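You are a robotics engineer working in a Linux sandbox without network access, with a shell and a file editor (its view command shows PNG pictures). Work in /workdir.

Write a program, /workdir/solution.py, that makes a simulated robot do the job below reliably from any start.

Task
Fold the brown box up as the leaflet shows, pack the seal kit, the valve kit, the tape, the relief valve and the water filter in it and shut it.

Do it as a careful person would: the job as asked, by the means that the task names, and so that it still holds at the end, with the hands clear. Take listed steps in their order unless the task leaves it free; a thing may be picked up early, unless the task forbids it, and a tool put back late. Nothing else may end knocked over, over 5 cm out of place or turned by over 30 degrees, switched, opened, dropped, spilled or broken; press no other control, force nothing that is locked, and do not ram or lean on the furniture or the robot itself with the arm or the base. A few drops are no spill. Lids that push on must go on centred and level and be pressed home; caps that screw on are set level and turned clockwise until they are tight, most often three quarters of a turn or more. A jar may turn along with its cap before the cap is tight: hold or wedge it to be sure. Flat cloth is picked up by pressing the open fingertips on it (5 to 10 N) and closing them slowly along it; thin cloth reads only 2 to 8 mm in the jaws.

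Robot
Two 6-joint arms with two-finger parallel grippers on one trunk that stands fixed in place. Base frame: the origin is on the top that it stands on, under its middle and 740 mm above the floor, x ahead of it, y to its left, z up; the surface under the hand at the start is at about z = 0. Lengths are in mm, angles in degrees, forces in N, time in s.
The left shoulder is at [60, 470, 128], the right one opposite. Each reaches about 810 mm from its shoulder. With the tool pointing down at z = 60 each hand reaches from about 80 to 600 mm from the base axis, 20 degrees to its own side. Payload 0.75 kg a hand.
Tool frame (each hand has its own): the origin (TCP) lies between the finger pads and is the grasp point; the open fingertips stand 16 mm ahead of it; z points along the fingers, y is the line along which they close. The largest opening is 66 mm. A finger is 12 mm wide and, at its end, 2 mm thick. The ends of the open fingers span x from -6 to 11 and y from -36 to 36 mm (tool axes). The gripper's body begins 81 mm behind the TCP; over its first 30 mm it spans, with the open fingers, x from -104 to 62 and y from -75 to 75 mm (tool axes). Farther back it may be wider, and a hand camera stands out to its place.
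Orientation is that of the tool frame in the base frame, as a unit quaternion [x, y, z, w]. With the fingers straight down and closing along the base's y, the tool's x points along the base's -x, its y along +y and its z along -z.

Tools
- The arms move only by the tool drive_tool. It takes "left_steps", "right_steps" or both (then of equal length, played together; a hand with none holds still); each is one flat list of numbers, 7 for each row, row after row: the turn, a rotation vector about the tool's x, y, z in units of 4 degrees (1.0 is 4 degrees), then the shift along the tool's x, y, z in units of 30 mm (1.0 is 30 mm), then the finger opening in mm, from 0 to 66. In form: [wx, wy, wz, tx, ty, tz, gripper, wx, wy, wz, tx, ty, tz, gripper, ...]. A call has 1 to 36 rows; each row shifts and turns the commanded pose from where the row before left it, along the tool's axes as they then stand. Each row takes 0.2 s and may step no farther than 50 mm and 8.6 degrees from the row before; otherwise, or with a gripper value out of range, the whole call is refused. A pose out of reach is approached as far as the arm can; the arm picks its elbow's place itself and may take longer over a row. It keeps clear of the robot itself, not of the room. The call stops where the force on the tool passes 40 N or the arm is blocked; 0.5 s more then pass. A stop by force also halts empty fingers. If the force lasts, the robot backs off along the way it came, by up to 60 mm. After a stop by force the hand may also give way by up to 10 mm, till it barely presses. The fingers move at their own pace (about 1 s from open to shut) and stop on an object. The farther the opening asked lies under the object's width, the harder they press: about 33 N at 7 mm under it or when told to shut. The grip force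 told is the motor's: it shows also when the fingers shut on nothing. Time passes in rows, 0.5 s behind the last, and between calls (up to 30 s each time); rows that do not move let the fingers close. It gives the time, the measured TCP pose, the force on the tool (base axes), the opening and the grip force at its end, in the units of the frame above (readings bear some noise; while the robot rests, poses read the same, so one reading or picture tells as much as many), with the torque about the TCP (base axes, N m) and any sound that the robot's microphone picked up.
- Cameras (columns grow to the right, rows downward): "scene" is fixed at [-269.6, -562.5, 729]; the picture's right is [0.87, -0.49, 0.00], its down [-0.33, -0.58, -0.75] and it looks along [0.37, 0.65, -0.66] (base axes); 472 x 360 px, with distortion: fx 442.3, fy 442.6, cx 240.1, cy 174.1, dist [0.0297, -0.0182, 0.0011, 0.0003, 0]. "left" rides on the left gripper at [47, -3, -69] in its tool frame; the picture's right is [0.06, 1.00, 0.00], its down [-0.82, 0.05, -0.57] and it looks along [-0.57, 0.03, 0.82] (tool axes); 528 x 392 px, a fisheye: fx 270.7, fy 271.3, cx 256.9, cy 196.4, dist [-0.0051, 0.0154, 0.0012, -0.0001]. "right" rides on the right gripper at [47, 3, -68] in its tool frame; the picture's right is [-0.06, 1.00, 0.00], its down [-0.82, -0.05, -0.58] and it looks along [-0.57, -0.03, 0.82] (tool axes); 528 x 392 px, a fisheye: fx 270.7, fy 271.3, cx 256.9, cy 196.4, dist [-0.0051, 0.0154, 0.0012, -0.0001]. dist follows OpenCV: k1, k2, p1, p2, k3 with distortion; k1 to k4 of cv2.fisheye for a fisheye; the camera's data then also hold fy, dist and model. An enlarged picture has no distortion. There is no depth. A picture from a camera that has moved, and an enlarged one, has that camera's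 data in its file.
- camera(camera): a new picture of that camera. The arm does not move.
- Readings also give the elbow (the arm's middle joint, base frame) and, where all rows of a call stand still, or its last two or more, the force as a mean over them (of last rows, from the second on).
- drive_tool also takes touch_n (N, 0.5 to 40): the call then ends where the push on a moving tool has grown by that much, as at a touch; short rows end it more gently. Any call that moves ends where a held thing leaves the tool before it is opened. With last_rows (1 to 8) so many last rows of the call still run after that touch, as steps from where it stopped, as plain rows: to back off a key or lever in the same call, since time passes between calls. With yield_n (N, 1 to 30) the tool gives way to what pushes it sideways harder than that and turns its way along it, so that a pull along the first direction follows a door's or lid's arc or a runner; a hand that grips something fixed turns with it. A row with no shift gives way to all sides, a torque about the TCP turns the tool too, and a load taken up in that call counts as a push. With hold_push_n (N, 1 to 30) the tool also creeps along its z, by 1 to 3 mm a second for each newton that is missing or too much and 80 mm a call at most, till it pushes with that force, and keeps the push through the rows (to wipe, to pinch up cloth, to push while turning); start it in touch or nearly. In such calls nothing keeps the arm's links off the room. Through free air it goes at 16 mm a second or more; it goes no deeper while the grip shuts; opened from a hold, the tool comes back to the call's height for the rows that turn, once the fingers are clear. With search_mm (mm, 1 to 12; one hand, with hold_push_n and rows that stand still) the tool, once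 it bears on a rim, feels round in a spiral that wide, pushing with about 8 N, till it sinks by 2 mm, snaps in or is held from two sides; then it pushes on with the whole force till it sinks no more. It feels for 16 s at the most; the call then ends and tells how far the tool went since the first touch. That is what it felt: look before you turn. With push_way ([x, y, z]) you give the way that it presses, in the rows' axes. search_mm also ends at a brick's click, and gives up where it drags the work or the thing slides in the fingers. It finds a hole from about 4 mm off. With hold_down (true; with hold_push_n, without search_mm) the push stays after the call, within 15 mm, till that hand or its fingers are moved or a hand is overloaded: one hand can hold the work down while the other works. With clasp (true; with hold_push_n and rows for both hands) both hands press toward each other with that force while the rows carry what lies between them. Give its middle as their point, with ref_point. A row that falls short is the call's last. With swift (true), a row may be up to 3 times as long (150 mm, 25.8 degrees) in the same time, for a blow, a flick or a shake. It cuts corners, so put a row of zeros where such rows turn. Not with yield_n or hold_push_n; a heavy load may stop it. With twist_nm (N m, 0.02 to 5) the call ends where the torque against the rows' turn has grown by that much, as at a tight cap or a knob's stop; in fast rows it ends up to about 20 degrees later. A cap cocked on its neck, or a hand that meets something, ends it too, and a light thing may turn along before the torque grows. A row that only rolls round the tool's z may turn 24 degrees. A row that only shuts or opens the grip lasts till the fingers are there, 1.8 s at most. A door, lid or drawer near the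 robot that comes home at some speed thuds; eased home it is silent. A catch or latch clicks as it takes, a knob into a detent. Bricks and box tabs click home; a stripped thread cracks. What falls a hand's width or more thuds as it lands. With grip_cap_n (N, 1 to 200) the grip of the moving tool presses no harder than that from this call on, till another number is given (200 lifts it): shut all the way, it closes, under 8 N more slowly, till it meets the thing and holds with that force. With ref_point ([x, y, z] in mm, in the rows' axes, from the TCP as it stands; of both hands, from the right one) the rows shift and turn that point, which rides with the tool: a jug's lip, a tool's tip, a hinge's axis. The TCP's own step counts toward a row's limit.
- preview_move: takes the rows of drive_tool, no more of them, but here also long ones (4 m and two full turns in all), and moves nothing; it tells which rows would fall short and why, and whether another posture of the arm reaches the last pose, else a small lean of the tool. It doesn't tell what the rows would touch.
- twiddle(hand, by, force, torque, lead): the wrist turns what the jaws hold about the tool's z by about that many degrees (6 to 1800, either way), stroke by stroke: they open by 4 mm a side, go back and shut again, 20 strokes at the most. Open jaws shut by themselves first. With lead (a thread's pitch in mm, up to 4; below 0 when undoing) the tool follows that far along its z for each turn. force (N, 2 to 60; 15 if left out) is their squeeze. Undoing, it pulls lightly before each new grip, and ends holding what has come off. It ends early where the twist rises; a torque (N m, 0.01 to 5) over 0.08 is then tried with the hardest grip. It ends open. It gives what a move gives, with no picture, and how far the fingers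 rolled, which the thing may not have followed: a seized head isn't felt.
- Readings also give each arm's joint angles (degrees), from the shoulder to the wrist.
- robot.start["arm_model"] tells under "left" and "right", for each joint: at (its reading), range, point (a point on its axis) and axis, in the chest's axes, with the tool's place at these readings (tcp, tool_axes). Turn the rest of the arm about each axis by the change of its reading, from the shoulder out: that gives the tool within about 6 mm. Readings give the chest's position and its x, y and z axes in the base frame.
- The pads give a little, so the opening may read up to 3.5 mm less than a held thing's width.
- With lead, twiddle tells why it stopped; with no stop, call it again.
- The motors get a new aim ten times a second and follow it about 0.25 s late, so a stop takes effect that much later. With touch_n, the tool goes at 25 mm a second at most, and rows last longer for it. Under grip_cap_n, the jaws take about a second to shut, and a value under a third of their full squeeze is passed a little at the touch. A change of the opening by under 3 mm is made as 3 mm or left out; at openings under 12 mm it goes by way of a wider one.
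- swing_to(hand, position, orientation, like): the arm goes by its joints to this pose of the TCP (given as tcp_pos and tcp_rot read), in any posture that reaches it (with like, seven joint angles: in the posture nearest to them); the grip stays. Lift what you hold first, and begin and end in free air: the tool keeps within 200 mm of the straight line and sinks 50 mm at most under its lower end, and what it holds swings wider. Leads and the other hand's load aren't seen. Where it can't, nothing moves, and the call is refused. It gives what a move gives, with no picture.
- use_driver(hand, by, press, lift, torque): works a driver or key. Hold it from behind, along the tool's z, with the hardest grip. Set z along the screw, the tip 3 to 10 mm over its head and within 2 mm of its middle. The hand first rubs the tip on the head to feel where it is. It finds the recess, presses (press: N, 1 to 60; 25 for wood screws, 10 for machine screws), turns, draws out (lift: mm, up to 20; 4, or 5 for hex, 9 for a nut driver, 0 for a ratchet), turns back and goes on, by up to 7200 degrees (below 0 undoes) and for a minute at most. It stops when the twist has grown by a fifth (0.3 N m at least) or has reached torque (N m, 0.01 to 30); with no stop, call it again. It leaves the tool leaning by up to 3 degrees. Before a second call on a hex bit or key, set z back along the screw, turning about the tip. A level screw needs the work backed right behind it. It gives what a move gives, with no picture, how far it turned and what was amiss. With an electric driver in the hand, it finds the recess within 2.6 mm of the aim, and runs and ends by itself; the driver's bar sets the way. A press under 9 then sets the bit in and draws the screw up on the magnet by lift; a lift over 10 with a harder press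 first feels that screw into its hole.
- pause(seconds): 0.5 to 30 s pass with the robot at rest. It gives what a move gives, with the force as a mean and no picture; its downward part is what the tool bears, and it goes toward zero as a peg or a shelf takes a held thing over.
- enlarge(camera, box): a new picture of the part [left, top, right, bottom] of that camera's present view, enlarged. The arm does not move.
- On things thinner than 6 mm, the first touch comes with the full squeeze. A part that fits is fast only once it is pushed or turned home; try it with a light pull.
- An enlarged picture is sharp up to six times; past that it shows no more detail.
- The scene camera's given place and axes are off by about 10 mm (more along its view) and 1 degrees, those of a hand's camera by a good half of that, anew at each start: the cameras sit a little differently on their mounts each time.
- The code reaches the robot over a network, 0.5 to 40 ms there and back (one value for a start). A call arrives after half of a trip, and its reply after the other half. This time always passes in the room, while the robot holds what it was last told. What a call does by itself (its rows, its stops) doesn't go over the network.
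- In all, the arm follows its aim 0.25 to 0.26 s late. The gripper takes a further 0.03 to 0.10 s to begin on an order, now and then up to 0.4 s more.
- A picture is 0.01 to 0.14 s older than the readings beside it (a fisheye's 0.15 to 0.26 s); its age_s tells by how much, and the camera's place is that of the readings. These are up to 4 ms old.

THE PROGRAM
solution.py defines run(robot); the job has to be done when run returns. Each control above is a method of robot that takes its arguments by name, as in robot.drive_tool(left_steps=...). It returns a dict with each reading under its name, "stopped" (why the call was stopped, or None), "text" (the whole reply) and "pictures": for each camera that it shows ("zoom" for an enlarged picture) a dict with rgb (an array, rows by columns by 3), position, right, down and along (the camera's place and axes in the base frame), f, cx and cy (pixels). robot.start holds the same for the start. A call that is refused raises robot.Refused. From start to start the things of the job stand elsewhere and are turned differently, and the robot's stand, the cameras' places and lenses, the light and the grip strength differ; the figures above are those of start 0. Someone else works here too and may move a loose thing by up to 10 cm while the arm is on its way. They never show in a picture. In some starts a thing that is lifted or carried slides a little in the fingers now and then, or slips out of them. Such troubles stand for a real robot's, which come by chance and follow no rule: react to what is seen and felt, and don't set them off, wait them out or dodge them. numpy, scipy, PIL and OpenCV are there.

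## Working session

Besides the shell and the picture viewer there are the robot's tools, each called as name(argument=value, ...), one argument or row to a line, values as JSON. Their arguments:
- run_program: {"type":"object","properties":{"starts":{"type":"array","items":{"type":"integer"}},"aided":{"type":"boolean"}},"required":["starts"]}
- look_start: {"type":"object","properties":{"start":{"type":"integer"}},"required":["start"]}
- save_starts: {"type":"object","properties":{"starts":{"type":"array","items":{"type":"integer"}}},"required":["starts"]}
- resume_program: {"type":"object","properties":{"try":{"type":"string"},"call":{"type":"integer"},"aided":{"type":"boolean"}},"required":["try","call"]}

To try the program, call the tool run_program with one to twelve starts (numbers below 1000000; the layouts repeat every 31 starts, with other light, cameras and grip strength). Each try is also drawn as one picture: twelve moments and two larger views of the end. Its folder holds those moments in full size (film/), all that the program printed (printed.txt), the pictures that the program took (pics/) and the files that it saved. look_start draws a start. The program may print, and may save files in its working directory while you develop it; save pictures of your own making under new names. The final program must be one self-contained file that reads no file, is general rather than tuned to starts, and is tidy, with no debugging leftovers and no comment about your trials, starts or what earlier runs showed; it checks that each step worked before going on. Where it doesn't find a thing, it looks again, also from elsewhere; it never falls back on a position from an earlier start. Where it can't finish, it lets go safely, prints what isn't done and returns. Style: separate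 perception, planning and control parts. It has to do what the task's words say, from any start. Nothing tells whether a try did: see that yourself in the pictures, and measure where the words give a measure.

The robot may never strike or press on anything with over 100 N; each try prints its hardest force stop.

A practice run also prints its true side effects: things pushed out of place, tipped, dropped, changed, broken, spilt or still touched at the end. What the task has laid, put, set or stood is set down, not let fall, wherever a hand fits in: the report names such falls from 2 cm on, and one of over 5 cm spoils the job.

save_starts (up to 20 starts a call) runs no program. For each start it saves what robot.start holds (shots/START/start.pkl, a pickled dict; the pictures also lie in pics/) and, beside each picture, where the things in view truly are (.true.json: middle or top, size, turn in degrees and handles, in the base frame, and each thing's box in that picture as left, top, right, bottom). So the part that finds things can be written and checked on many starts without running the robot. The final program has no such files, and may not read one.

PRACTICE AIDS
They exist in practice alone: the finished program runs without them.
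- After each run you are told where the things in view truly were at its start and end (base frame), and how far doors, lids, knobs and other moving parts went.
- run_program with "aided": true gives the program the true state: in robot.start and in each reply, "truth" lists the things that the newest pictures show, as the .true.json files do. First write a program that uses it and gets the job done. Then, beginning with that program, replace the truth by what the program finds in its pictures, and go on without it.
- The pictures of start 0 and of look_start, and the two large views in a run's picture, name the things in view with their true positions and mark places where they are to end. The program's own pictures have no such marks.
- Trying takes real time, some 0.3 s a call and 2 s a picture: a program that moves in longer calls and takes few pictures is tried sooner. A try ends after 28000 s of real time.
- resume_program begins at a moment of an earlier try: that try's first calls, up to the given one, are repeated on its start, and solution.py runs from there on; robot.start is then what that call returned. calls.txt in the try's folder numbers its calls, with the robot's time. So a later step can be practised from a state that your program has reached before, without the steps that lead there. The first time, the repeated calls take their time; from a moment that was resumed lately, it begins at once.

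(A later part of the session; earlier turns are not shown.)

```bash
cd /workdir && cat src/a_geometry.py src/b_models.py src/f_control.py
```

```text
"""Folds a flat roll-front mailer box, packs five spares into it and shuts it.

The file has five parts: models (arm, hand and box), perception, planning, control and the job.
Lengths are in mm, angles in degrees, forces in N.
"""
import itertools
import re
from contextlib import suppress
from dataclasses import dataclass, field, replace
from functools import cached_property, partial

import cv2
import numpy as np
from scipy.spatial.distance import cdist
from scipy.spatial.transform import Rotation


class Trouble(Exception):
    """A step did not work."""


# ======================================================================================
# Models
# ======================================================================================

X, Y, Z = np.eye(3)
ZERO = np.zeros(3)
DOWN = np.diag([-1.0, 1.0, -1.0])       # tool pointing down, closing along y
TIP = np.array([3.0, 0.0, 16.0])        # middle of the fingertips, in the tool frame
OPEN = 66.0


def vec(*values):
    return np.array(values, float)


def unit(v):
    v = np.asarray(v, float)
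    return v / np.maximum(np.linalg.norm(v, axis=-1, keepdims=True), 1e-12)


def sin(degrees):
    return np.sin(np.radians(degrees))


def cos(degrees):
    return np.cos(np.radians(degrees))


def atan2(y, x):
    return np.degrees(np.arctan2(y, x))


def wrap(degrees, period=360.0):
    return (degrees + period / 2) % period - period / 2


def turn(axis, degrees):
    """Rotation matrices about a unit axis, one for each angle."""
    k = np.array([[0, -axis[2], axis[1]], [axis[2], 0, -axis[0]], [-axis[1], axis[0], 0]])
    degrees = np.asarray(degrees, float)[..., None, None]
    return np.eye(3) + sin(degrees) * k + (1 - cos(degrees)) * (k @ k)


def from_rotvec(degrees):
    return turn(unit(degrees), np.linalg.norm(degrees))


def to_rotvec(matrix):
    return np.degrees(Rotation.from_matrix(matrix).as_rotvec())


class Kinematics:
    """Closed-form kinematics of one arm. All methods take arrays of poses or joint angles."""

    REAL_JOINTS = [0, 1, 3, 4, 5, 6]

    def __init__(self, model, chest):
        points = np.array(model["point"]) + chest
        upper = points[3] - points[1]
        mirror = np.sign(model["axis"][0][2])
        self.signs = vec(mirror, 1, 1, mirror, 1, mirror)
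        ahead = turn(Z, mirror * model["at"][0]) @ X
        self.shoulder = points[1]
        self.upper = np.linalg.norm(upper)
        self.crook = atan2(upper @ ahead, upper[2]) - model["at"][1]
        self.fore = np.linalg.norm(points[5] - points[3])
        self.hand = np.linalg.norm(np.array(model["tcp"]) + chest - points[5])
        self.low, self.high = np.array(model["range"])[self.REAL_JOINTS].T
        self.low[2] = self.crook + 12       # keeps the elbow from locking straight

    def links(self, q):
        """Elbow, wrist, TCP, tool orientation and the six joint axes."""
        q1, q2, q3, q4, q5, q6 = np.moveaxis(np.asarray(q, float), -1, 0)
        waist = turn(Z, q1)
        forearm = waist @ turn(Y, q2 + q3) @ turn(Z, q4)
        tool = forearm @ turn(Y, q5) @ turn(Z, q6)
        elbow = self.shoulder + self.upper * (waist @ turn(Y, q2 + self.crook))[..., 2]
        wrist = elbow + self.fore * forearm[..., 2]
        axes = np.stack([waist[..., 2], waist[..., 1], waist[..., 1],
                         forearm[..., 2], forearm[..., 1], tool[..., 2]], -2)
        return elbow, wrist, wrist + self.hand * tool[..., 2], tool, axes

    def forward(self, q):
        return self.links(q)[2:4]

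    def inverse(self, tcp, tool, near=None):
        """Joint angles, elbow up and straight if out of reach. `near` picks the wrist's posture."""
        to_wrist = tcp - self.hand * tool[..., 2] - self.shoulder
        span = np.linalg.norm(to_wrist, axis=-1)
        stretch = (span ** 2 - self.upper ** 2 - self.fore ** 2) / (2 * self.upper * self.fore)
        bend = np.degrees(np.arccos(np.clip(stretch, -1, 1)))
        q1 = atan2(to_wrist[..., 1], to_wrist[..., 0])
        q2 = (atan2(np.hypot(to_wrist[..., 0], to_wrist[..., 1]), to_wrist[..., 2]) - self.crook
              - atan2(self.fore * sin(bend), self.upper + self.fore * cos(bend)))
        q3 = bend + self.crook
        rest = np.swapaxes(turn(Z, q1) @ turn(Y, q2 + q3), -1, -2) @ tool
        q = np.stack([q1, q2, q3, atan2(rest[..., 1, 2], rest[..., 0, 2]),
                      atan2(np.hypot(rest[..., 0, 2], rest[..., 1, 2]), rest[..., 2, 2]),
                      atan2(rest[..., 2, 1], -rest[..., 2, 0])], -1)
        if near is None:
            return q
        flipped = wrap(q * vec(1, 1, 1, 1, -1, 1) + vec(0, 0, 0, 180, 0, 180))
        return np.where(np.abs(wrap(q[..., 3:4] - near[3])) > 90, flipped, q)

    def room(self, q):
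        """Degrees left to the nearest joint limit; negative out of reach."""
        return np.minimum(q - self.low, self.high - q).min(-1)

    def torques(self, q, point, force):
        """Joint torques (N m) that make the hand push with `force` at `point` (tool frame)."""
        elbow, wrist, tcp, tool, axes = self.links(q)
        pivots = np.array([self.shoulder, self.shoulder, elbow, wrist, wrist, wrist])
        return np.cross(axes, tcp + tool @ point - pivots) @ force / 1000

    def weight_levers(self, q):
        """Lever (m) of gravity about each joint for the upper arm, forearm, tool z and tool x."""
        elbow, wrist, _, tool, axes = self.links(q)
        parts = np.array([elbow - self.shoulder, wrist - elbow, 100 * tool[:, 2], 100 * tool[:, 0]])
        return axes @ np.cross(parts, -Z).T / 1000


# Balls (x, y, z, radius) that cover the hand's body in the tool frame, and one finger's at gap 0.
BODY_BALLS = np.array(
    [(0, y, -95, 22) for y in (-58, -29, 0, 29, 58)]
    + [(50, 0, -74, 14), (30, 0, -82, 12), (-82, 0, -103, 27), (-62, 0, -115, 24),
       (-35, 0, -110, 18), (-3, 0, -130, 27), (0, 0, -165, 35), (0, 0, -200, 38)], float)
FINGER_BALLS = np.array(
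    [(3 - back / 22 + side * spread, 0.75 + 0.255 * min(back, 55), 16 - back, radius)
     for back, spread, radius in ((3, 3, 3), (9, 4, 4), (17, 4.5, 5.5), (28, 6.5, 7), (42, 9, 9),
                                  (56, 13, 11), (70, 14, 11), (86, 8, 12))
     for side in (-1, 1)])
LINK_BALLS = 12


def arm_balls(kinematics, q, gap, load=None):
    """Centres and radii of balls that cover the fingers, the hand, its load and the arm, in this order."""
    finger = FINGER_BALLS + vec(0, gap / 2, 0, 0)
    held = [(x * (load.size[0] / 2 - 8), y * (load.size[1] / 2 - 8), 11, 10)
            for x in (-1, -0.5, 0, 0.5, 1) for y in (-1, 1)] if load else []
    hand = np.vstack([finger, finger * vec(1, -1, 1, 1), BODY_BALLS, *held])
    elbow, wrist, tcp, tool, _ = kinematics.links(q)
    elbow, wrist = elbow[..., None, :], wrist[..., None, :]
    along = np.linspace(0.15, 1, 6)[:, None]
    centres = np.concatenate([tcp[..., None, :] + hand[:, :3] @ np.swapaxes(tool, -1, -2),
                              wrist + along * (elbow - wrist),
                              elbow + along * (kinematics.shoulder - elbow)], -2)
    return centres, np.r_[hand[:, 3], np.full(6, 34.0), np.full(6, 45.0)]


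CARD = 3.0          # thickness of the card


@dataclass(frozen=True)
class Panel:
    """A rigid part of the blank, in the flat blank's frame: x to its right, y toward its lid."""
    parent: str
    hinge: tuple            # a point of its crease
    outward: tuple          # direction from the crease across the panel
    outline: tuple

    @property
    def axis(self):
        return vec(self.outward[1], -self.outward[0], 0)

    @property
    def moment(self):
        """What it takes to fold the crease, in N mm."""
        return 1.7 * np.ptp(np.array(self.outline) @ self.axis[:2])

    def spot(self, out, along, z=0.0):
        """A point so far out from the crease and along it; z is 0 on the outer face."""
        return vec(*self.hinge, z) + out * vec(*self.outward, 0) + along * self.axis

    def width(self, along):
        outs = np.arange(1, 160, 0.5)
        return outs[(outline_distance(self.outline, self.spot(outs[:, None], along)) > 0).argmax()] - 0.25


def make_panels():
    def whole(half):
        return tuple(half) + tuple((-x, y) for x, y in reversed(half))

    panels = {
        "base": Panel("", (0, 0), (0, 1), whole([(106.5, -81.5), (106.5, 81.5)])),
        "front": Panel("base", (0, -81.5), (0, -1), whole([(108, -134.6), (108, -81.5)])),
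        "rim": Panel("front", (0, -134.6), (0, -1), whole([(103.5, -141.5), (103.5, -134.6)])),
        "inner": Panel("rim", (0, -141.5), (0, -1), whole(
            [(41.5, -192.1), (44, -195.1), (73.5, -195.1), (76.5, -192.1), (100.3, -192.1),
             (103.4, -141.5)])),
        "back": Panel("base", (0, 81.5), (0, 1), whole([(106.2, 81.5), (106.2, 134.6)])),
        "lid": Panel("back", (0, 134.6), (0, 1), whole([(102.3, 134.6), (102.3, 287.7)])),
        "flap": Panel("lid", (0, 287.7), (0, 1), whole([(96.5, 287.7), (85, 332)])),
    }
    side = [(106.5, -78.5), (159.5, -78.5), (159.5, 78.5), (106.5, 78.5)]
    ear = [(110, 78.5), (157.5, 78.5), (157.5, 118.3), (147.5, 137.7), (110, 137.7)]
    wing = [(102.3, 141.2), (111, 143), (119.3, 148.3), (128.3, 158), (137.8, 172.5), (146.6, 190),
            (146.6, 263.3), (102.3, 280.6)]
    for name, s in (("right", 1), ("left", -1)):
        panels[f"{name} side"] = Panel(
            "base", (s * 106.5, 0), (s, 0), tuple((s * x, y) for x, y in side))
        panels[f"{name} wing"] = Panel(
            "lid", (s * 102.3, 215), (s, 0), tuple((s * x, y) for x, y in wing))
        for end, e in (("back", 1), ("front", -1)):
            panels[f"{name} {end} ear"] = Panel(
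                f"{name} side", (s * 134, e * 78.5), (0, e), tuple((s * x, e * y) for x, y in ear))
    return panels


PANELS = make_panels()
HINGES = [name for name in PANELS if name != "base"]
STANDING = [name for name in HINGES if "side" in name or "ear" in name]
FRONT = ["front", "rim", "inner"]
SLOTS = [((s * 40.3, -77.3), (s * 77.2, -77.3), (s * 77.2, -72.7), (s * 40.3, -72.7)) for s in (1, -1)]


def outline_distance(outline, points):
    """Distance of points in a plane from a polygon's border, negative inside."""
    start = np.array(outline)
    step = np.roll(start, -1, 0) - start
    dx, dy = points[..., None, 0] - start[:, 0], points[..., None, 1] - start[:, 1]
    share = np.clip((dx * step[:, 0] + dy * step[:, 1]) / (step ** 2).sum(1), 0, 1)
    distance = np.hypot(dx - share * step[:, 0], dy - share * step[:, 1]).min(-1)
    crossed = ((dy < 0) != (dy < step[:, 1])) & ((dx * step[:, 1] - dy * step[:, 0]) * step[:, 1] < 0)
    return np.where(crossed.sum(-1) % 2, -distance, distance)


@dataclass(frozen=True)
class Placed:
    """Something that stands on the table."""
    x: float
    y: float
    yaw: float

    @property
    def axes(self):
        return turn(Z, self.yaw)

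    def at(self, x, y, z):
        """A point of its own frame, in the base frame."""
        return vec(self.x, self.y, 0) + self.axes @ vec(x, y, z)

    def local(self, points):
        return (points - vec(self.x, self.y, 0)) @ self.axes

    def carrying(self, place):
        """A place in its own frame, in the base frame."""
        return Placed(*self.at(place.x, place.y, 0)[:2], self.yaw + place.yaw)

    def within(self, place):
        return Placed(*self.local(place.at(0, 0, 0))[:2], place.yaw - self.yaw)

    def off(self, other):
        """How far it stands from another place; a degree counts as two mm."""
        return np.linalg.norm([self.x - other.x, self.y - other.y, 2 * wrap(self.yaw - other.yaw)])


@dataclass(frozen=True)
class Box(Placed):
    """Where the box stands, how far each crease is folded and how far its front is tipped up."""
    angles: dict = field(default_factory=lambda: dict.fromkeys(HINGES, 0.0))
    tip: float = 0.0
    z: float = 0.0

    def folded(self, angles):
        return replace(self, angles={**self.angles, **angles})

    def tipped(self, by, about):
        """The box rocked on the crease of the panel `about`."""
        crease = vec(*PANELS[about].hinge, CARD / 2)
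        box = replace(self, tip=self.tip + by)
        return box.moved(self.point(about, crease) - box.point(about, crease))

    def moved(self, shift):
        return replace(self, x=self.x + shift[0], y=self.y + shift[1], z=self.z + shift[2])

    @cached_property
    def frames(self):
        """For each panel the rotation and shift from the flat blank's frame to the base frame."""
        pivot, tipped = vec(*PANELS["back"].hinge, CARD / 2), self.axes @ turn(X, -self.tip)
        frames = {"base": (tipped, self.at(*pivot) + self.z * Z - tipped @ pivot)}
        for name in HINGES:
            panel = PANELS[name]
            rotation, shift = frames[panel.parent]
            own = rotation @ turn(panel.axis, self.angles[name])
            frames[name] = own, shift + (rotation - own) @ vec(*panel.hinge, CARD / 2)
        return frames

    def point(self, panel, flat):
        """Where a point of the flat blank is now."""
        rotation, shift = self.frames[panel]
        return flat @ rotation.T + shift

    def directions(self, panel):
        """Away from the panel's crease, and out of its inner face."""
        rotation = self.frames[panel][0]
        return rotation @ vec(*PANELS[panel].outward, 0), rotation[:, 2]

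    def distance(self, points, panels=PANELS):
        """Distance of points from the card."""
        nearest = np.full(points.shape[:-1], 1e3)
        for name in panels:
            rotation, shift = self.frames[name]
            corners = np.array(PANELS[name].outline)
            low, high = vec(*corners.min(0), 0), vec(*corners.max(0), CARD)
            nearest = np.minimum(nearest, block_distance((points - shift) @ rotation, low, high))
        return nearest


def block_distance(points, low, high):
    beyond = np.maximum(low - points, points - high)
    return np.sqrt((np.maximum(beyond, 0) ** 2).sum(-1)) + np.minimum(beyond.max(-1), 0)


@dataclass(frozen=True)
class Spare:
    """A thing to pack: its length, width and height, and where it goes in the box's frame."""
    size: tuple
    berth: Placed


SPARES = {
    "seal kit": Spare((70, 45, 20), Placed(-53, 29, 90)),
    "valve kit": Spare((70, 45, 20), Placed(53, 29, 90)),
    "tape": Spare((52, 52, 18), Placed(-8, -35, 90)),
    "relief valve": Spare((56, 24, 21), Placed(57, -32, 0)),
    "water filter": Spare((60, 24, 21), Placed(0, 36, 90)),
}
LEAFLET = vec(210, 96, 262)     # half width, half depth and height of the leaflet on its stand
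LEAFLET_TOP = 52.0              # how far behind the stand's middle its top edge leans
BOARD = vec(110, 150, 12)       # half width, half depth and height of the board
LOAD = vec(88, 128, 36)         # and of the spares on it


# ======================================================================================
# Control
# ======================================================================================

class Link:
    """The calls to the robot, and its latest readings."""

    def __init__(self, robot):
        self.robot = robot
        self.readings = robot.start
        self.arms = []

    def call(self, name, **arguments):
        try:
            reply = getattr(self.robot, name)(**arguments)
        except self.robot.Refused as refusal:
            raise Trouble(f"{name} was refused: {refusal}") from refusal
        if "left_tcp_pos" in reply:
            self.readings = reply
        return reply


class Arm:
    """Moves one hand to true poses, allowing for the errors, sag and friction of its soft joints."""

    WEIGHTS = vec(22.7, 14.2, 9.4, -1.7)                # N, to go with Kinematics.weight_levers
    SAG = vec(0, 0.14, 0.11, 0.3, 0.3, 0)               # degrees for each N m of weight
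    GIVE = vec(0.7, 0.125, 0.135, 0.4, 0.8, 3.0)        # degrees for each N m of push
    LAG = vec(0.28, 0.38, 0.55, 0.18, 0.15, 0.35)       # degrees that friction holds a joint back
    LOADED_LAG = vec(0, 0.035, 0, 0, 0, 0)              # the same for each N m of weight

    def __init__(self, link, hand):
        self.link, self.hand = link, hand
        link.arms.append(self)
        start = link.readings
        self.kinematics = Kinematics(start["arm_model"][hand], vec(*start["chest position"]))
        self.errors = ArmErrors()
        tcp, tool = self.read_pose()
        camera = View(hand, start["pictures"][hand])
        self.mount = (camera.position - tcp) @ tool, tool.T @ camera.axes
        self.gap, self.load = OPEN, None
        self.restart()

    def restart(self, tool=None):
        """Takes the arm as it stands. A stop leaves the robot commanding about that place, and the same `tool`."""
        self.q = self.joints()
        self.aim = self.pose()
        self.lead, self.bias = np.zeros(6), np.zeros(6)
        tcp, standing = self.command(self.q, ZERO, TIP)
        self.commanded = tcp, standing if tool is None else tool
        self.in_step = False

    def read(self, name):
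        return self.link.readings[f"{self.hand}_{name}"]

    def read_pose(self):
        return vec(*self.read("tcp_pos")), Rotation.from_quat(self.read("tcp_rot")).as_matrix()

    def read_joints(self):
        rounded = np.array(self.read("joint angles"))[Kinematics.REAL_JOINTS] * self.kinematics.signs
        return self.kinematics.inverse(*self.read_pose(), rounded)

    def joints(self):
        return self.read_joints() + self.errors.joints

    def aim_of(self, q, contact=TIP):
        tcp, tool = self.kinematics.forward(q)
        return Aim(tcp + self.errors.base + tool @ contact, tool, contact=contact)

    def pose(self, contact=TIP):
        """Where the hand truly is."""
        return self.aim_of(self.joints(), contact)

    def miss(self):
        """From the last aim to where its point truly is."""
        return self.pose(self.aim.contact).point - self.aim.point

    def joints_for(self, aims, near=None):
        return self.kinematics.inverse(np.array([aim.tcp for aim in aims]) - self.errors.base,
                                       np.array([aim.tool for aim in aims]), near)

    def balls(self, q=None, gap=None):
        centres, radii = arm_balls(self.kinematics, self.joints() if q is None else q,
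                                   self.read("finger_gap") if gap is None else gap, self.load)
        return centres + self.errors.base, radii

    def command(self, q, force, contact):
        """The pose to ask for so that the joints come to rest at q and push with the force."""
        weight = self.kinematics.weight_levers(q) @ self.WEIGHTS
        return self.kinematics.forward(
            q - self.errors.joints - self.bias - self.SAG * weight
            + self.lead * (self.LAG + self.LOADED_LAG * np.abs(weight))
            + self.GIVE * self.kinematics.torques(q, contact, force))

    def advance(self, q, aim):
        """Takes one small step as commanded; gives its shift and turn in the tool's former axes."""
        self.lead = np.clip(self.lead + (q - self.q) / 0.08, -1, 1)
        self.q, self.aim = q, aim
        self.gap = self.gap if aim.gap is None else aim.gap
        (tcp, tool), self.commanded = self.commanded, self.command(q, aim.force, aim.contact)
        return (self.commanded[0] - tcp) @ tool, to_rotvec(tool.T @ self.commanded[1])

    def step_counts(self, aims, speed):
        """How many rows it takes from aim to aim at so many mm a second."""
        counts = []
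        for last, aim in zip([self.aim] + aims, aims):
            pace = aim.speed or speed
            counts.append(1 + int(max(np.linalg.norm(aim.point - last.tcp - last.tool @ aim.contact) / (0.2 * pace),
                                      np.linalg.norm(to_rotvec(last.tool.T @ aim.tool)) / min(7.0, 0.3 * pace),
                                      np.linalg.norm(aim.force - last.force) / 6)))
        return counts

    def steps_along(self, aims, speed=60.0, counts=None):
        """Steps that run straight from aim to aim."""
        steps = []
        for last, aim, count in zip([self.aim] + aims, aims, counts or self.step_counts(aims, speed)):
            start, twist = last.tcp + last.tool @ aim.contact, to_rotvec(last.tool.T @ aim.tool)
            for share in np.arange(1, count + 1) / count:
                steps.append(replace(aim, point=start + share * (aim.point - start),
                                     tool=last.tool @ from_rotvec(share * twist),
                                     force=last.force + share * (aim.force - last.force)))
        joints = self.joints_for(steps, self.q)
        if self.kinematics.room(joints).min() < min(0, self.kinematics.room(self.q)) - 1:
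            raise Trouble(f"the {self.hand} arm does not reach")
        return list(zip(joints, steps))

    def steps_through(self, way, gap=None):
        """Steps that run through a list of joint angles, easing in and out."""
        way = np.array(way)
        change = np.abs(np.diff(way, axis=0))
        length = np.r_[0, np.cumsum(np.linalg.norm(change / vec(4.5, 5, 7, 8, 9, 8), axis=1) + 1e-6)]
        pace = np.ones(int(length[-1]) + 3)
        pace[[0, -2, -1]] = 0.5, 0.6, 0.25
        along = np.cumsum(pace) / pace.sum() * length[-1]
        joints = np.array([np.interp(along, length, way[:, k]) for k in range(6)]).T
        return [(q, replace(self.aim_of(q), gap=gap)) for q in joints]

    def follow(self, aims, speed=60.0, rest=0, **options):
        return play({self: self.steps_along(aims, speed)}, rest, **options)

    def shift(self, by, speed=60.0, rest=0, **changes):
        return self.follow([self.aim.moved(by, **changes)], speed, rest)

    def grip(self, gap, **options):
        """Moves the fingers only; gives the opening that they come to."""
        play({self: [(self.q, replace(self.aim, gap=gap))]}, **options)
        return self.read("finger_gap")

    def trim(self):
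        """In free air: takes what the joints are still off by into all further commands."""
        off = self.joints() - self.q
        self.bias = np.clip(self.bias + 0.8 * off, -1.5, 1.5)
        self.q = self.joints()

    def swing(self, q):
        """Goes there by the robot's own joint move, after which its command is known exactly."""
        self.lead, self.bias = np.sign(q - self.joints()), np.zeros(6)
        tcp, tool = self.command(q, ZERO, TIP)
        like = np.insert(q * self.kinematics.signs, 2, 0)
        reply = self.link.call("swing_to", hand=self.hand, position=tcp.tolist(), like=like.tolist(),
                               orientation=Rotation.from_matrix(tool).as_quat().tolist())
        self.q, self.aim, self.commanded, self.in_step = q, self.aim_of(q), (tcp, tool), True
        if reply["stopped"]:
            self.restart()
            raise Trouble(reply["stopped"])


def play(steps, rest=0, **options):
    """Runs steps for one arm or for both together, then so many still rows; gives the replies' text.

    Card that comes free of the fingers stops both arms. Unless that was a load, the steps go on.
    """
    link, count = next(iter(steps)).link, max(map(len, steps.values())) + rest
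    steps = {arm: own + own[-1:] * (count - len(own)) for arm, own in steps.items()}
    rows, step_of_row, tools = {arm: [] for arm in steps}, [], []
    for index in range(count):
        moves = {arm: arm.advance(*own[index]) for arm, own in steps.items()}
        parts = 1 + int(max(max(np.linalg.norm(shift) / 48, np.linalg.norm(twist) / 8.4)
                            for shift, twist in moves.values()))
        step_of_row += [index] * parts
        tools.append({arm: arm.commanded[1] for arm in link.arms})
        for arm, (shift, twist) in moves.items():
            rows[arm] += [[*(twist / parts / 4), *(shift / parts / 30 @ from_rotvec(twist * k / parts)), arm.gap]
                          for k in range(parts)]
    text = ""
    for first in range(0, len(step_of_row), 36):
        batch = {f"{arm.hand}_steps": np.ravel(own[first:first + 36]).tolist() for arm, own in rows.items()}
        reply = link.call("drive_tool", **batch, **options)
        text, stopped = text + reply["text"], reply["stopped"]
        if not stopped and "out of reach" not in reply["text"]:
            continue
        idle = {arm: [(arm.q, arm.aim)] for arm in link.arms}
        row = re.search(r"stopped in row (\d+)", reply["text"])
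        index = step_of_row[:first + (int(row.group(1)) if row else 36)][-1]
        for arm in link.arms:
            arm.restart(tools[index][arm])
        if "left the tool" not in (stopped or ""):
            raise Trouble(stopped or "a move fell short")
        if any(arm.load for arm in steps):
            raise Trouble("a thing has slipped from the fingers")
        return text + play({**idle, **{arm: own[index:] for arm, own in steps.items()}})
    return text


def together(ways, speed=60.0):
    """Takes both hands through equally many aims, so that they reach each pair at the same time."""
    counts = np.max([arm.step_counts(aims, speed) for arm, aims in ways.items()], 0).tolist()
    return play({arm: arm.steps_along(aims, counts=counts) for arm, aims in ways.items()})
```

```bash
cd /workdir && cat src/e_planning.py
```

```text
# ======================================================================================
# Planning
# ======================================================================================

AMPLE = 18.0        # more free space than this round an arm counts for nothing
RANDOM = np.random.default_rng(0)


@dataclass(frozen=True)
class Aim:
    """The tool's point `contact` is to be at `point`, pushing with `force`; gap None keeps the grip.

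    `box` is how the box stands by then, where the hand changes that.
    """
    point: np.ndarray
    tool: np.ndarray
    gap: float = None
    force: np.ndarray = field(default_factory=ZERO.copy)
    contact: np.ndarray = field(default_factory=TIP.copy)
    speed: float = None
    box: Box = None

    @property
    def tcp(self):
        return self.point - self.tool @ self.contact

    def moved(self, shift, **changes):
        """The same aim shifted, and without force or speed of its own unless they are given."""
        return replace(self, **{"point": self.point + shift, "force": ZERO, "speed": None, **changes})

    def backed(self, by, **changes):
        """The same aim drawn back along the fingers."""
        return self.moved(-by * self.tool[:, 2], **changes)


def posture(roll, lean=0.0, toward=0.0):
    """The downward tool, rolled about the vertical, its fingers then leant toward a bearing."""
    return turn(turn(Z, toward) @ -Y, lean) @ turn(Z, roll) @ DOWN


def segment_distance(points, start, end):
    share = np.clip((points - start) @ (end - start) / ((end - start) ** 2).sum(), 0, 1)
    return np.linalg.norm(points - start - share[..., None] * (end - start), axis=-1)


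@dataclass
class Room:
    """What stands on the table, as far as it is known."""
    shoulders: list
    box: Box
    leaflet: Placed = None
    board: Placed = None
    doubt: float = 0.0      # how far leaflet and board may be from where they are taken to be

    def distance(self, points):
        """Distance from everything that must not be touched: camera mast, leaflet and spares."""
        return np.minimum.reduce([
            self.things_distance(points), segment_distance(points, vec(0, 0, 60), vec(-170, 0, 700)) - 36,
            np.maximum(np.hypot(points[..., 0], points[..., 1]) - 48, points[..., 2] - 55)])

    def holds(self, place):
        """Whether a place lies within the walls of the box."""
        return (np.abs(self.box.local(place.at(0, 0, 0))[:2]) < (95, 72)).all()

    def level(self, place):
        """The height of what a thing at this place lies on."""
        on_board = (np.abs(self.board.local(place.at(0, 0, 0))) < BOARD).all()
        return CARD if self.holds(place) else BOARD[2] * on_board

    def things_distance(self, points):
        nearest = np.full(points.shape[:-1], 1e3)
        if self.leaflet:
            local = self.leaflet.local(points)
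            face = (local - vec(0, -LEAFLET[1], 0)) @ unit(vec(0, -LEAFLET[2], LEAFLET[1] + LEAFLET_TOP))
            nearest = np.minimum(nearest, np.maximum(block_distance(local, LEAFLET * vec(-1, -1, 0), LEAFLET), face))
        for size in (BOARD, LOAD) if self.board else ():
            nearest = np.minimum(nearest, block_distance(self.board.local(points), size * vec(-1, -1, 0), size))
        return nearest - self.doubt

    def plinth_distance(self, points):
        """Distance from the arms' own turrets and base plates."""
        nearest = np.full(points.shape[:-1], 1e3)
        for shoulder in self.shoulders:
            local = points - shoulder * vec(1, 1, 0)
            nearest = np.minimum.reduce([
                nearest, segment_distance(local, ZERO, shoulder * Z) - 66, np.linalg.norm(points - shoulder, axis=-1) - 86,
                np.maximum(np.hypot(local[..., 0], local[..., 1]) - 108, local[..., 2] - 20),
                block_distance(local, vec(-200, -55, 0), vec(0, 55, 65))])
        return nearest


class Planner:
    """Finds postures and ways for one arm among the things on the table and the other arm."""

    def __init__(self, arm, room, other_balls=None):
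        self.arm, self.room, self.other_balls = arm, room, other_balls

    def clearance(self, q, gap, box=None, spared=None):
        """Free space round the arm for each row of joint angles.

        With `spared`, the fingers are at work: they may touch the table and all panels but those.
        """
        centres, radii = self.arm.balls(np.atleast_2d(q), gap)
        box, fingers = box or self.room.box, 2 * len(FINGER_BALLS)
        free = np.minimum(centres[..., 2], box.distance(centres))
        if spared is not None:
            free[:, :fingers] = box.distance(centres[:, :fingers], spared) + 8
        free = np.minimum(free, self.room.distance(centres))
        free[:, :-LINK_BALLS] = np.minimum(free, self.room.plinth_distance(centres))[:, :-LINK_BALLS]
        if self.other_balls:
            between = cdist(centres.reshape(-1, 3), self.other_balls[0]) - self.other_balls[1]
            free = np.minimum(free, between.min(1).reshape(free.shape) - 5)
        return (free - radii).min(1)

    def ease(self, q):
        """For each row of joint angles, a penalty for awkward joints, in mm of free space."""
        room = self.arm.kinematics.room(q)
        awkward = np.maximum(12 - room, 0) + np.maximum(30 - q[:, 4], 0) + np.maximum(50 - q[:, 2], 0)
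        return np.where((room < 2) | (q[:, 4] < 12), -100.0, -0.2 * awkward - 0.01 * np.abs(q[:, 3]))

    def assess(self, motions, boxes, spared=()):
        """For motions of equally many aims: their merits, and the balls that the arm sweeps."""
        count = len(motions[0])
        q = self.arm.joints_for([aim for motion in motions for aim in motion])
        merits = self.ease(q).reshape(-1, count).min(1)
        q = q.reshape(-1, count, 6)
        merits -= 100 * (np.abs(np.diff(q, axis=1)).max((1, 2), initial=0) > 120)
        merits -= 0.01 * np.abs(q[:, 0] - self.arm.q).sum(1)
        free, swept = np.full(len(motions), AMPLE), []
        for k, aim in enumerate(motions[0]):
            gap = self.arm.gap if aim.gap is None else aim.gap
            for box in [aim.box] if aim.box else boxes:
                free = np.minimum(free, self.clearance(q[:, k], gap, box, spared))
            swept.append(self.arm.balls(q[:, k], gap))
        return merits + free, np.concatenate([c for c, _ in swept], 1), np.concatenate([r for _, r in swept])

    def route(self, goal, gap):
        """Joint angles to pass through on a free way to the goal, or None."""
        start = self.arm.q
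        if self.clearance(goal, gap)[0] < -3:
            return None
        needed = min(25.0, self.clearance([start, goal], gap).min() - 2)
        ways = [[start, goal]]
        lifts = (0, 40, 90, 160, 240)
        for before, after in itertools.product(lifts, lifts):
            ways.append([start, self.raised(start, before), self.raised(goal, after), goal])
        for _ in range(150):
            between = np.array([self.raised(start, RANDOM.uniform(0, 120)), self.raised((start + goal) / 2, 120),
                                self.raised(goal, RANDOM.uniform(0, 120))])
            between += RANDOM.normal(size=(3, 6)) * np.outer((0.2, 1, 0.2), (20, 25, 25, 15, 25, 30))
            ways.append([start, *between, goal])
        ways.sort(key=lambda way: np.linalg.norm(np.diff(way, axis=0) * vec(1, 1, 1, .3, .4, .2), axis=1).sum())
        best, most = None, -np.inf
        for way in ways:
            q = np.vstack([np.linspace(a, b, 2 + int(np.abs((b - a) * vec(1, 1, 1, .5, .5, .3)).max() / 2.5))
                           for a, b in zip(way, way[1:])])
            if self.arm.kinematics.room(q).min() < min(0, self.arm.kinematics.room(start)):
                continue
            if self.clearance(q[::5], gap).min() > most and self.clearance(q, gap).min() > most:
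                best, most = way, self.clearance(q, gap).min()
                if most >= needed:
                    break
        return best if most >= min(needed, 4) else None

    def raised(self, q, height):
        """The same wrist angles with the wrist so much higher."""
        tcp, tool = self.arm.kinematics.forward(q)
        higher = self.arm.kinematics.inverse(tcp + height * Z, tool, q)
        if self.arm.kinematics.room(higher) > 2 and higher[4] > 12:
            return higher
        return q - vec(0, height / 10, 0, 0, 0, 0)

    def lookouts(self, targets, distances, count):
        """Free postures from which the hand's camera sees one of the targets."""
        place, axes = self.arm.mount
        gaze = axes @ unit(vec(0, -0.3, 1))     # above the fingers, which fill the picture's foot
        aims = []
        for _ in range(count):
            target = targets[RANDOM.integers(len(targets))]
            away = target - self.arm.kinematics.shoulder
            bearing = atan2(away[1], away[0])
            tool = posture(bearing + RANDOM.uniform(-110, 110), RANDOM.uniform(0, 50),
                           bearing + RANDOM.uniform(-130, 130))
            aims.append(Aim(target, tool, contact=place + RANDOM.uniform(*distances) * gaze))
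        q = self.arm.joints_for(aims)
        steep = np.array([(aim.tool @ gaze)[2] < -0.6 for aim in aims])
        q = q[steep & (self.arm.kinematics.room(q) > 10) & (q[:, 4] > 22) & (np.abs(q[:, 3]) < 70)]
        if not len(q) or self.clearance(q, OPEN).max() <= 35:
            raise Trouble(f"the {self.arm.hand} hand has nowhere to look from")
        return q[self.clearance(q, OPEN) > 35]


def spread_out(postures, count):
    """So many of the postures as unlike each other as can be, in the order of their roll."""
    scaled = postures * vec(2, 2, 2, 1.5, 1.5, 0.5)
    chosen = [np.linalg.norm(scaled - scaled.mean(0), axis=1).argmin()]
    while len(chosen) < min(count, len(postures)):
        chosen.append(cdist(scaled, scaled[chosen]).min(1).argmax())
    return sorted(postures[chosen], key=lambda q: q[5])


def best_pair(first, second):
    """Merit and indices of the best motions of two arms that keep clear of each other."""
    (merits, centres, radii), (other_merits, other_centres, other_radii) = first, second
    others = np.argsort(-other_merits)[:300]
    best = -np.inf, 0, 0
    for index in np.argsort(-merits)[:12]:
        apart = (cdist(other_centres[others].reshape(-1, 3), centres[index]) - radii).min(1)
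        apart = np.minimum((apart.reshape(len(others), -1) - other_radii).min(1) - 5, AMPLE)
        parts = np.array([np.full(len(others), merits[index]), other_merits[others], apart])
        total = parts.min(0) + 0.3 * (parts.mean(0) - parts.min(0))
        best = max(best, (total.max(), index, others[total.argmax()]))
    note("pair", round(best[0], 1), round(merits[best[1]], 1), round(other_merits[best[2]], 1))
    return best


def facing(fingers, closing):
    """The tool whose fingers point one way and close along another."""
    return np.column_stack([np.cross(closing, fingers), closing, fingers])


def across(box, panel, lean, side):
    """The tool that closes across a panel's crease, its fingers leaning toward the box's middle."""
    outward = box.axes @ vec(*PANELS[panel].outward, 0)
    return facing(-Z * cos(lean) - outward * sin(lean), side * (outward * cos(lean) - Z * sin(lean)))


def pressing_aims(box, spots, shoulder):
    """Ways to press the base down with both open fingertips at one of the spots."""
    aims = []
    for spot, lean, aside, roll in itertools.product(spots, (10, 22, 34, 46), range(-75, 76, 25), (0, 180)):
        point = box.point("base", spot) + 4.75 * sin(lean) * Z
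        toward = atan2(*(point - shoulder)[1::-1]) + aside
        aims.append(Aim(point, posture(toward + roll, lean, toward), OPEN))
    return aims


def lever(crease, spot):
    return (spot - PANELS[crease].spot(0, 0)) @ vec(*PANELS[crease].outward, 0)


def lifting_aims(box, crease, panel, along, side, angle, squeeze, lean=12):
    """One open finger is set on the table at a panel's edge, pressed against it and taken up with it."""
    edge = PANELS[panel].spot(PANELS[panel].width(along), along)
    start, outward = box.point(panel, edge), box.axes @ vec(*PANELS[panel].outward, 0)
    contact = TIP + side * OPEN / 2 * Y + start[2] / cos(lean + 6) * vec(0, 0.1 * side, -1)
    down = Aim(start, across(box, panel, lean, side), OPEN, -10 * Z - squeeze[0] * outward, contact, 10)
    aims = [down.moved((6 + start[2] * sin(lean + 6)) * outward, force=-10 * Z, speed=15), down]
    for bend in np.linspace(0, angle - box.angles[crease], 9)[1:]:
        bent = box.folded({crease: box.angles[crease] + bend})
        out, inner = bent.directions(panel)
        force = (min(1, bend / 20) * 0.8 * PANELS[crease].moment / lever(crease, edge) * inner
                 - np.interp(bend, (5, angle - box.angles[crease]), squeeze) * out)
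        aims.append(replace(down, point=bent.point(panel, edge), force=force, speed=15 + 2 * start[2]))
    return aims


def pushing_aim(box, panel, along, side, lean, gap, force, overlap=14):
    """The back of a finger behind a panel's free edge."""
    out, inner = box.directions(panel)
    edge, tool = box.point(panel, PANELS[panel].spot(PANELS[panel].width(along), along)), across(box, panel, lean, side)
    back = -tool[:, 2] * cos(22) - side * tool[:, 1] * sin(22)
    up = back if back @ inner > 0 else out
    overlap = min(overlap, (edge[2] - 1) / max(up[2], 0.01))
    return Aim(edge - overlap * up, tool, gap, force, TIP - (gap / 2 + 1.3) * side * Y, box=box)


def folding_aims(box, panel, along, side, angle):
    """Shut fingers take a panel from where it stands round to the angle."""
    start, push, aims = box.angles[panel], PANELS[panel].moment / (PANELS[panel].width(along) - 10), []
    for now in np.linspace(start, angle, 10):
        bent = box.folded({panel: now})
        out, inner = bent.directions(panel)
        force = push * ((min(1, (now - start) / 25) + max(0, now - 135) / 16) * inner - max(0, 1.6 - now / 50) * out)
        aims.append(pushing_aim(bent, panel, along, side, min(22, 11 + now / 6), 0.0, force))
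    return aims


def rolling_aims(box, side):
    """One finger pushes the front wall up and takes the inner wall over and down; the other closes in behind."""
    aims = []
    for share in np.linspace(0, 1, 6):
        bent = box.folded({"front": box.angles["front"] * (1 - share) + 86 * share})
        aims.append(pushing_aim(bent, "inner", 0, side, 14, min(OPEN, 20 + 80 * share), 2 * share * bent.directions("inner")[1]))
    for bend in range(155, int(max(14, min(box.angles["rim"] + box.angles["inner"], 120))), -10)[::-1]:
        rim = min(max(bend / 2, bend - 13), 96)
        bent = box.folded({"front": 88, "rim": rim, "inner": bend - rim})
        gap = min(OPEN, box.local(bent.point("inner", PANELS["inner"].spot(42, 0)))[1] + 92 + (155 - bend) / 3)
        force = (np.interp(bend, (15, 75, 115, 155), (3, 6, 9, 7)) * bent.directions("inner")[1]
                 + np.interp(bend, (75, 115, 155), (-3, 0, -4)) * Z)
        aims.append(pushing_aim(bent, "inner", 0, side, 14 - bend / 13, gap, force, min(14, 20 - bend / 13)))
    return aims


def latching_aim(box, side, lean):
    """The fingers squeeze the double wall. As they lean further, they lift its tabs across the base."""
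    return Aim(box.at(0, -75, 14), across(box, "front", lean, side), 0.0)


def pinching_aims(box, panel, spots, inward, leans=(0, -15, 15, -30, 30)):
    """Ways to take a panel between the fingertips at one of the spots, coming in along `inward`."""
    rotation = box.frames[panel][0]
    return [Aim(box.point(panel, spot + CARD / 2 * Z), rotation @ facing(turn(Z, lean) @ inward, side * Z), 26.0)
            for spot, lean, side in itertools.product(spots, leans, (1, -1))]


def carried(aim, box, there, panel="base"):
    """The aim of a hand that holds a panel, once the box has got there."""
    (rotation, shift), (new_rotation, new_shift) = box.frames[panel], there.frames[panel]
    change = new_rotation @ rotation.T
    return Aim(change @ (aim.point - shift) + new_shift, change @ aim.tool, contact=aim.contact, box=there)


def passing(box, angles, count):
    """So many stages of the box on its way to these angles, from how it stands on."""
    return [box.folded({name: box.angles[name] + share * (angle - box.angles[name]) for name, angle in angles.items()})
            for share in np.linspace(0, 1, count)]


def creasing_aims(box, wing, side):
    """The fingers come down beside a raised wing, sweep it inward astride the lid and squeeze it nearly flat."""
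    out = PANELS[wing].outward[0]
    tool = box.frames["lid"][0] @ facing(turn(Z, -8 * out) @ -Y, side * Z)
    aims = [Aim(box.point("lid", vec(out * x, 255, z)), tool, gap, -push * out * box.axes @ X, speed=speed)
            for x, z, gap, push, speed in ((150, 7, 44, 0, 60), (125, 7, 44, 0, 60), (92, 8, 44, 4, 20),
                                           (91, 7, 22, 3, 20), (90, 4, 8, 2, 20))]
    return [aims[0].backed(32)] + aims


def raising_aims(boxes, panel, along, side, lean, squeeze, overlap):
    """Shut fingers behind the free edge of the lid or of its flap follow it through the boxes."""
    aims = []
    for box in boxes:
        out, inner = box.directions(panel)
        slope = atan2(out[2], out @ box.axes @ Y)
        force = 1.5 * inner - np.interp(slope, (30, 70), (squeeze, 0)) * out
        aims.append(pushing_aim(box, panel, along, side, np.interp(slope, (20, 120), (lean, 20)), 0.0, force, overlap))
    return aims


def lowering_aims(boxes, side, lean):
    """Shut fingers push the lid over from behind. They slide toward its crease, which keeps the box down."""
    aims = []
    for box in boxes:
        slope = box.angles["back"] + box.angles["lid"]
        overlap = np.interp(slope, (90, 155), (22, 75))
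        force = np.interp(slope, (55, 100), (0, 250)) / (153 - overlap) * box.directions("lid")[1]
        aims.append(pushing_aim(box, "lid", 0, side, np.interp(slope, (50, 100), (lean, 24)), 0.0, force, overlap))
    return aims


def tucking_aims(boxes, tool):
    """The tip of the shut fingers on the flap's outer face."""
    return [Aim(np.maximum(box.point("flap", vec(0, 316, -2)), (-np.inf, -np.inf, 64)), tool, 50.0, box=box,
                force=(box.angles["flap"] - boxes[0].angles["flap"]) / 9 * box.directions("flap")[1]) for box in boxes]


def taking_aim(place, z, side, gap, shoulder):
    """The hand across a thing's length, its fingertips just off the surface at height z.

    Close to its own shoulder the hand leans away from it.
    """
    away = (place.at(0, 0, 0) - shoulder) * vec(1, 1, 0)
    lean = np.clip((184 - np.linalg.norm(away)) / 1.6, 0, 14)
    tool = turn(np.cross(Z, unit(away)), lean) @ facing(-Z, side * place.axes @ Y)
    return Aim(place.at(0, 0, z + max(4.0, 1 + abs(tool[2, 1]) * gap / 2)), tool, gap)


def footprint(name, place, fingers=0.0):
    """Points over a spare, and so far out to both sides of its middle."""
    length, width, _ = SPARES[name].size
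    spots = [(x * length, y * width) for x in np.linspace(-0.5, 0.5, 5) for y in np.linspace(-0.5, 0.5, 4)]
    return np.array([place.at(x, y, 0) for x, y in spots + [(0, side * (width / 2 + fingers)) for side in (1, -1)]])


def wall_room(name, place):
    """How far a spare at this place of the box's frame is out of the way of walls, wings and flap."""
    return -block_distance(footprint(name, place), vec(-96, -66, -99), vec(96, 75, 99)).max()


def free_berth(name, packed):
    """The spare's own berth, or the nearest free place if another one has come to lie there."""
    def merit(place):
        points = footprint(name, place, 7)
        free = [block_distance(there.local(points), -vec(*SPARES[other].size) / 2, vec(*SPARES[other].size) / 2).min()
                for other, there in packed.items()]
        return min(3, wall_room(name, place), *free) - 0.02 * place.off(own)

    own = SPARES[name].berth
    if merit(own) > 0:
        return own
    return max((Placed(*place) for place in itertools.product(range(-60, 61, 6), range(-40, 49, 6), (0, 90))), key=merit)


def sliding_room(room, box, places, rising):
    """Free space round the box for each row of x, y and yaw.

    Flat card slides under the robot's feet: only the `rising` panels have to be clear of those.
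    """
    points = box.local(EDGES.place(box)[0][::4])
    high = np.isin(np.array(list(PANELS))[EDGES.panel[::4]], rising)
    points = np.einsum("nij,pj->npi", turn(Z, places[:, 2]), points) + (places * vec(1, 1, 0))[:, None]
    return np.minimum.reduce([room.things_distance(points).min(1) + 4, room.distance(points[:, high]).min(1),
                              room.plinth_distance(points[:, high]).min(1), np.full(len(places), 14)])


def berth(room, wish, rising):
    """A place near the wished one where the box is clear of things."""
    place = vec(wish.x, wish.y, wish.yaw)
    best = place
    for step, count in ((vec(5, 5, 2), 7), (vec(1.5, 1.5, 0.5), 3)):
        places = best + step * np.array(list(itertools.product(range(-count, count + 1), repeat=3)))
        free = sliding_room(room, wish, places, rising)
        best = places[(free - 0.15 * np.linalg.norm((places - place) * vec(1, 1, 3), axis=1)).argmax()]
    note("berth", best, round(sliding_room(room, wish, best[None], rising)[0]))
    return replace(wish, x=best[0], y=best[1], yaw=best[2])


def sliding_way(room, goal, rising):
    """The places to slide the box through on the freest way to the goal."""
    start, end = (vec(box.x, box.y, box.yaw) for box in (room.box, goal))
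    middles = start + (end - start) * np.array(list(itertools.product((0.5, 0, 1, 1.5), (0.5, 0.1, 0.9), (0.5, 0, 1, 1.5))))
    free = [sliding_room(room, goal, np.r_[np.linspace(start, middle, 8), np.linspace(middle, end, 8)], rising).min()
            for middle in middles]
    middle = middles[np.argmax(np.round(free))]
    note("way", middle, round(max(free)))
    return [replace(goal, x=middle[0], y=middle[1], yaw=middle[2]), goal]
```

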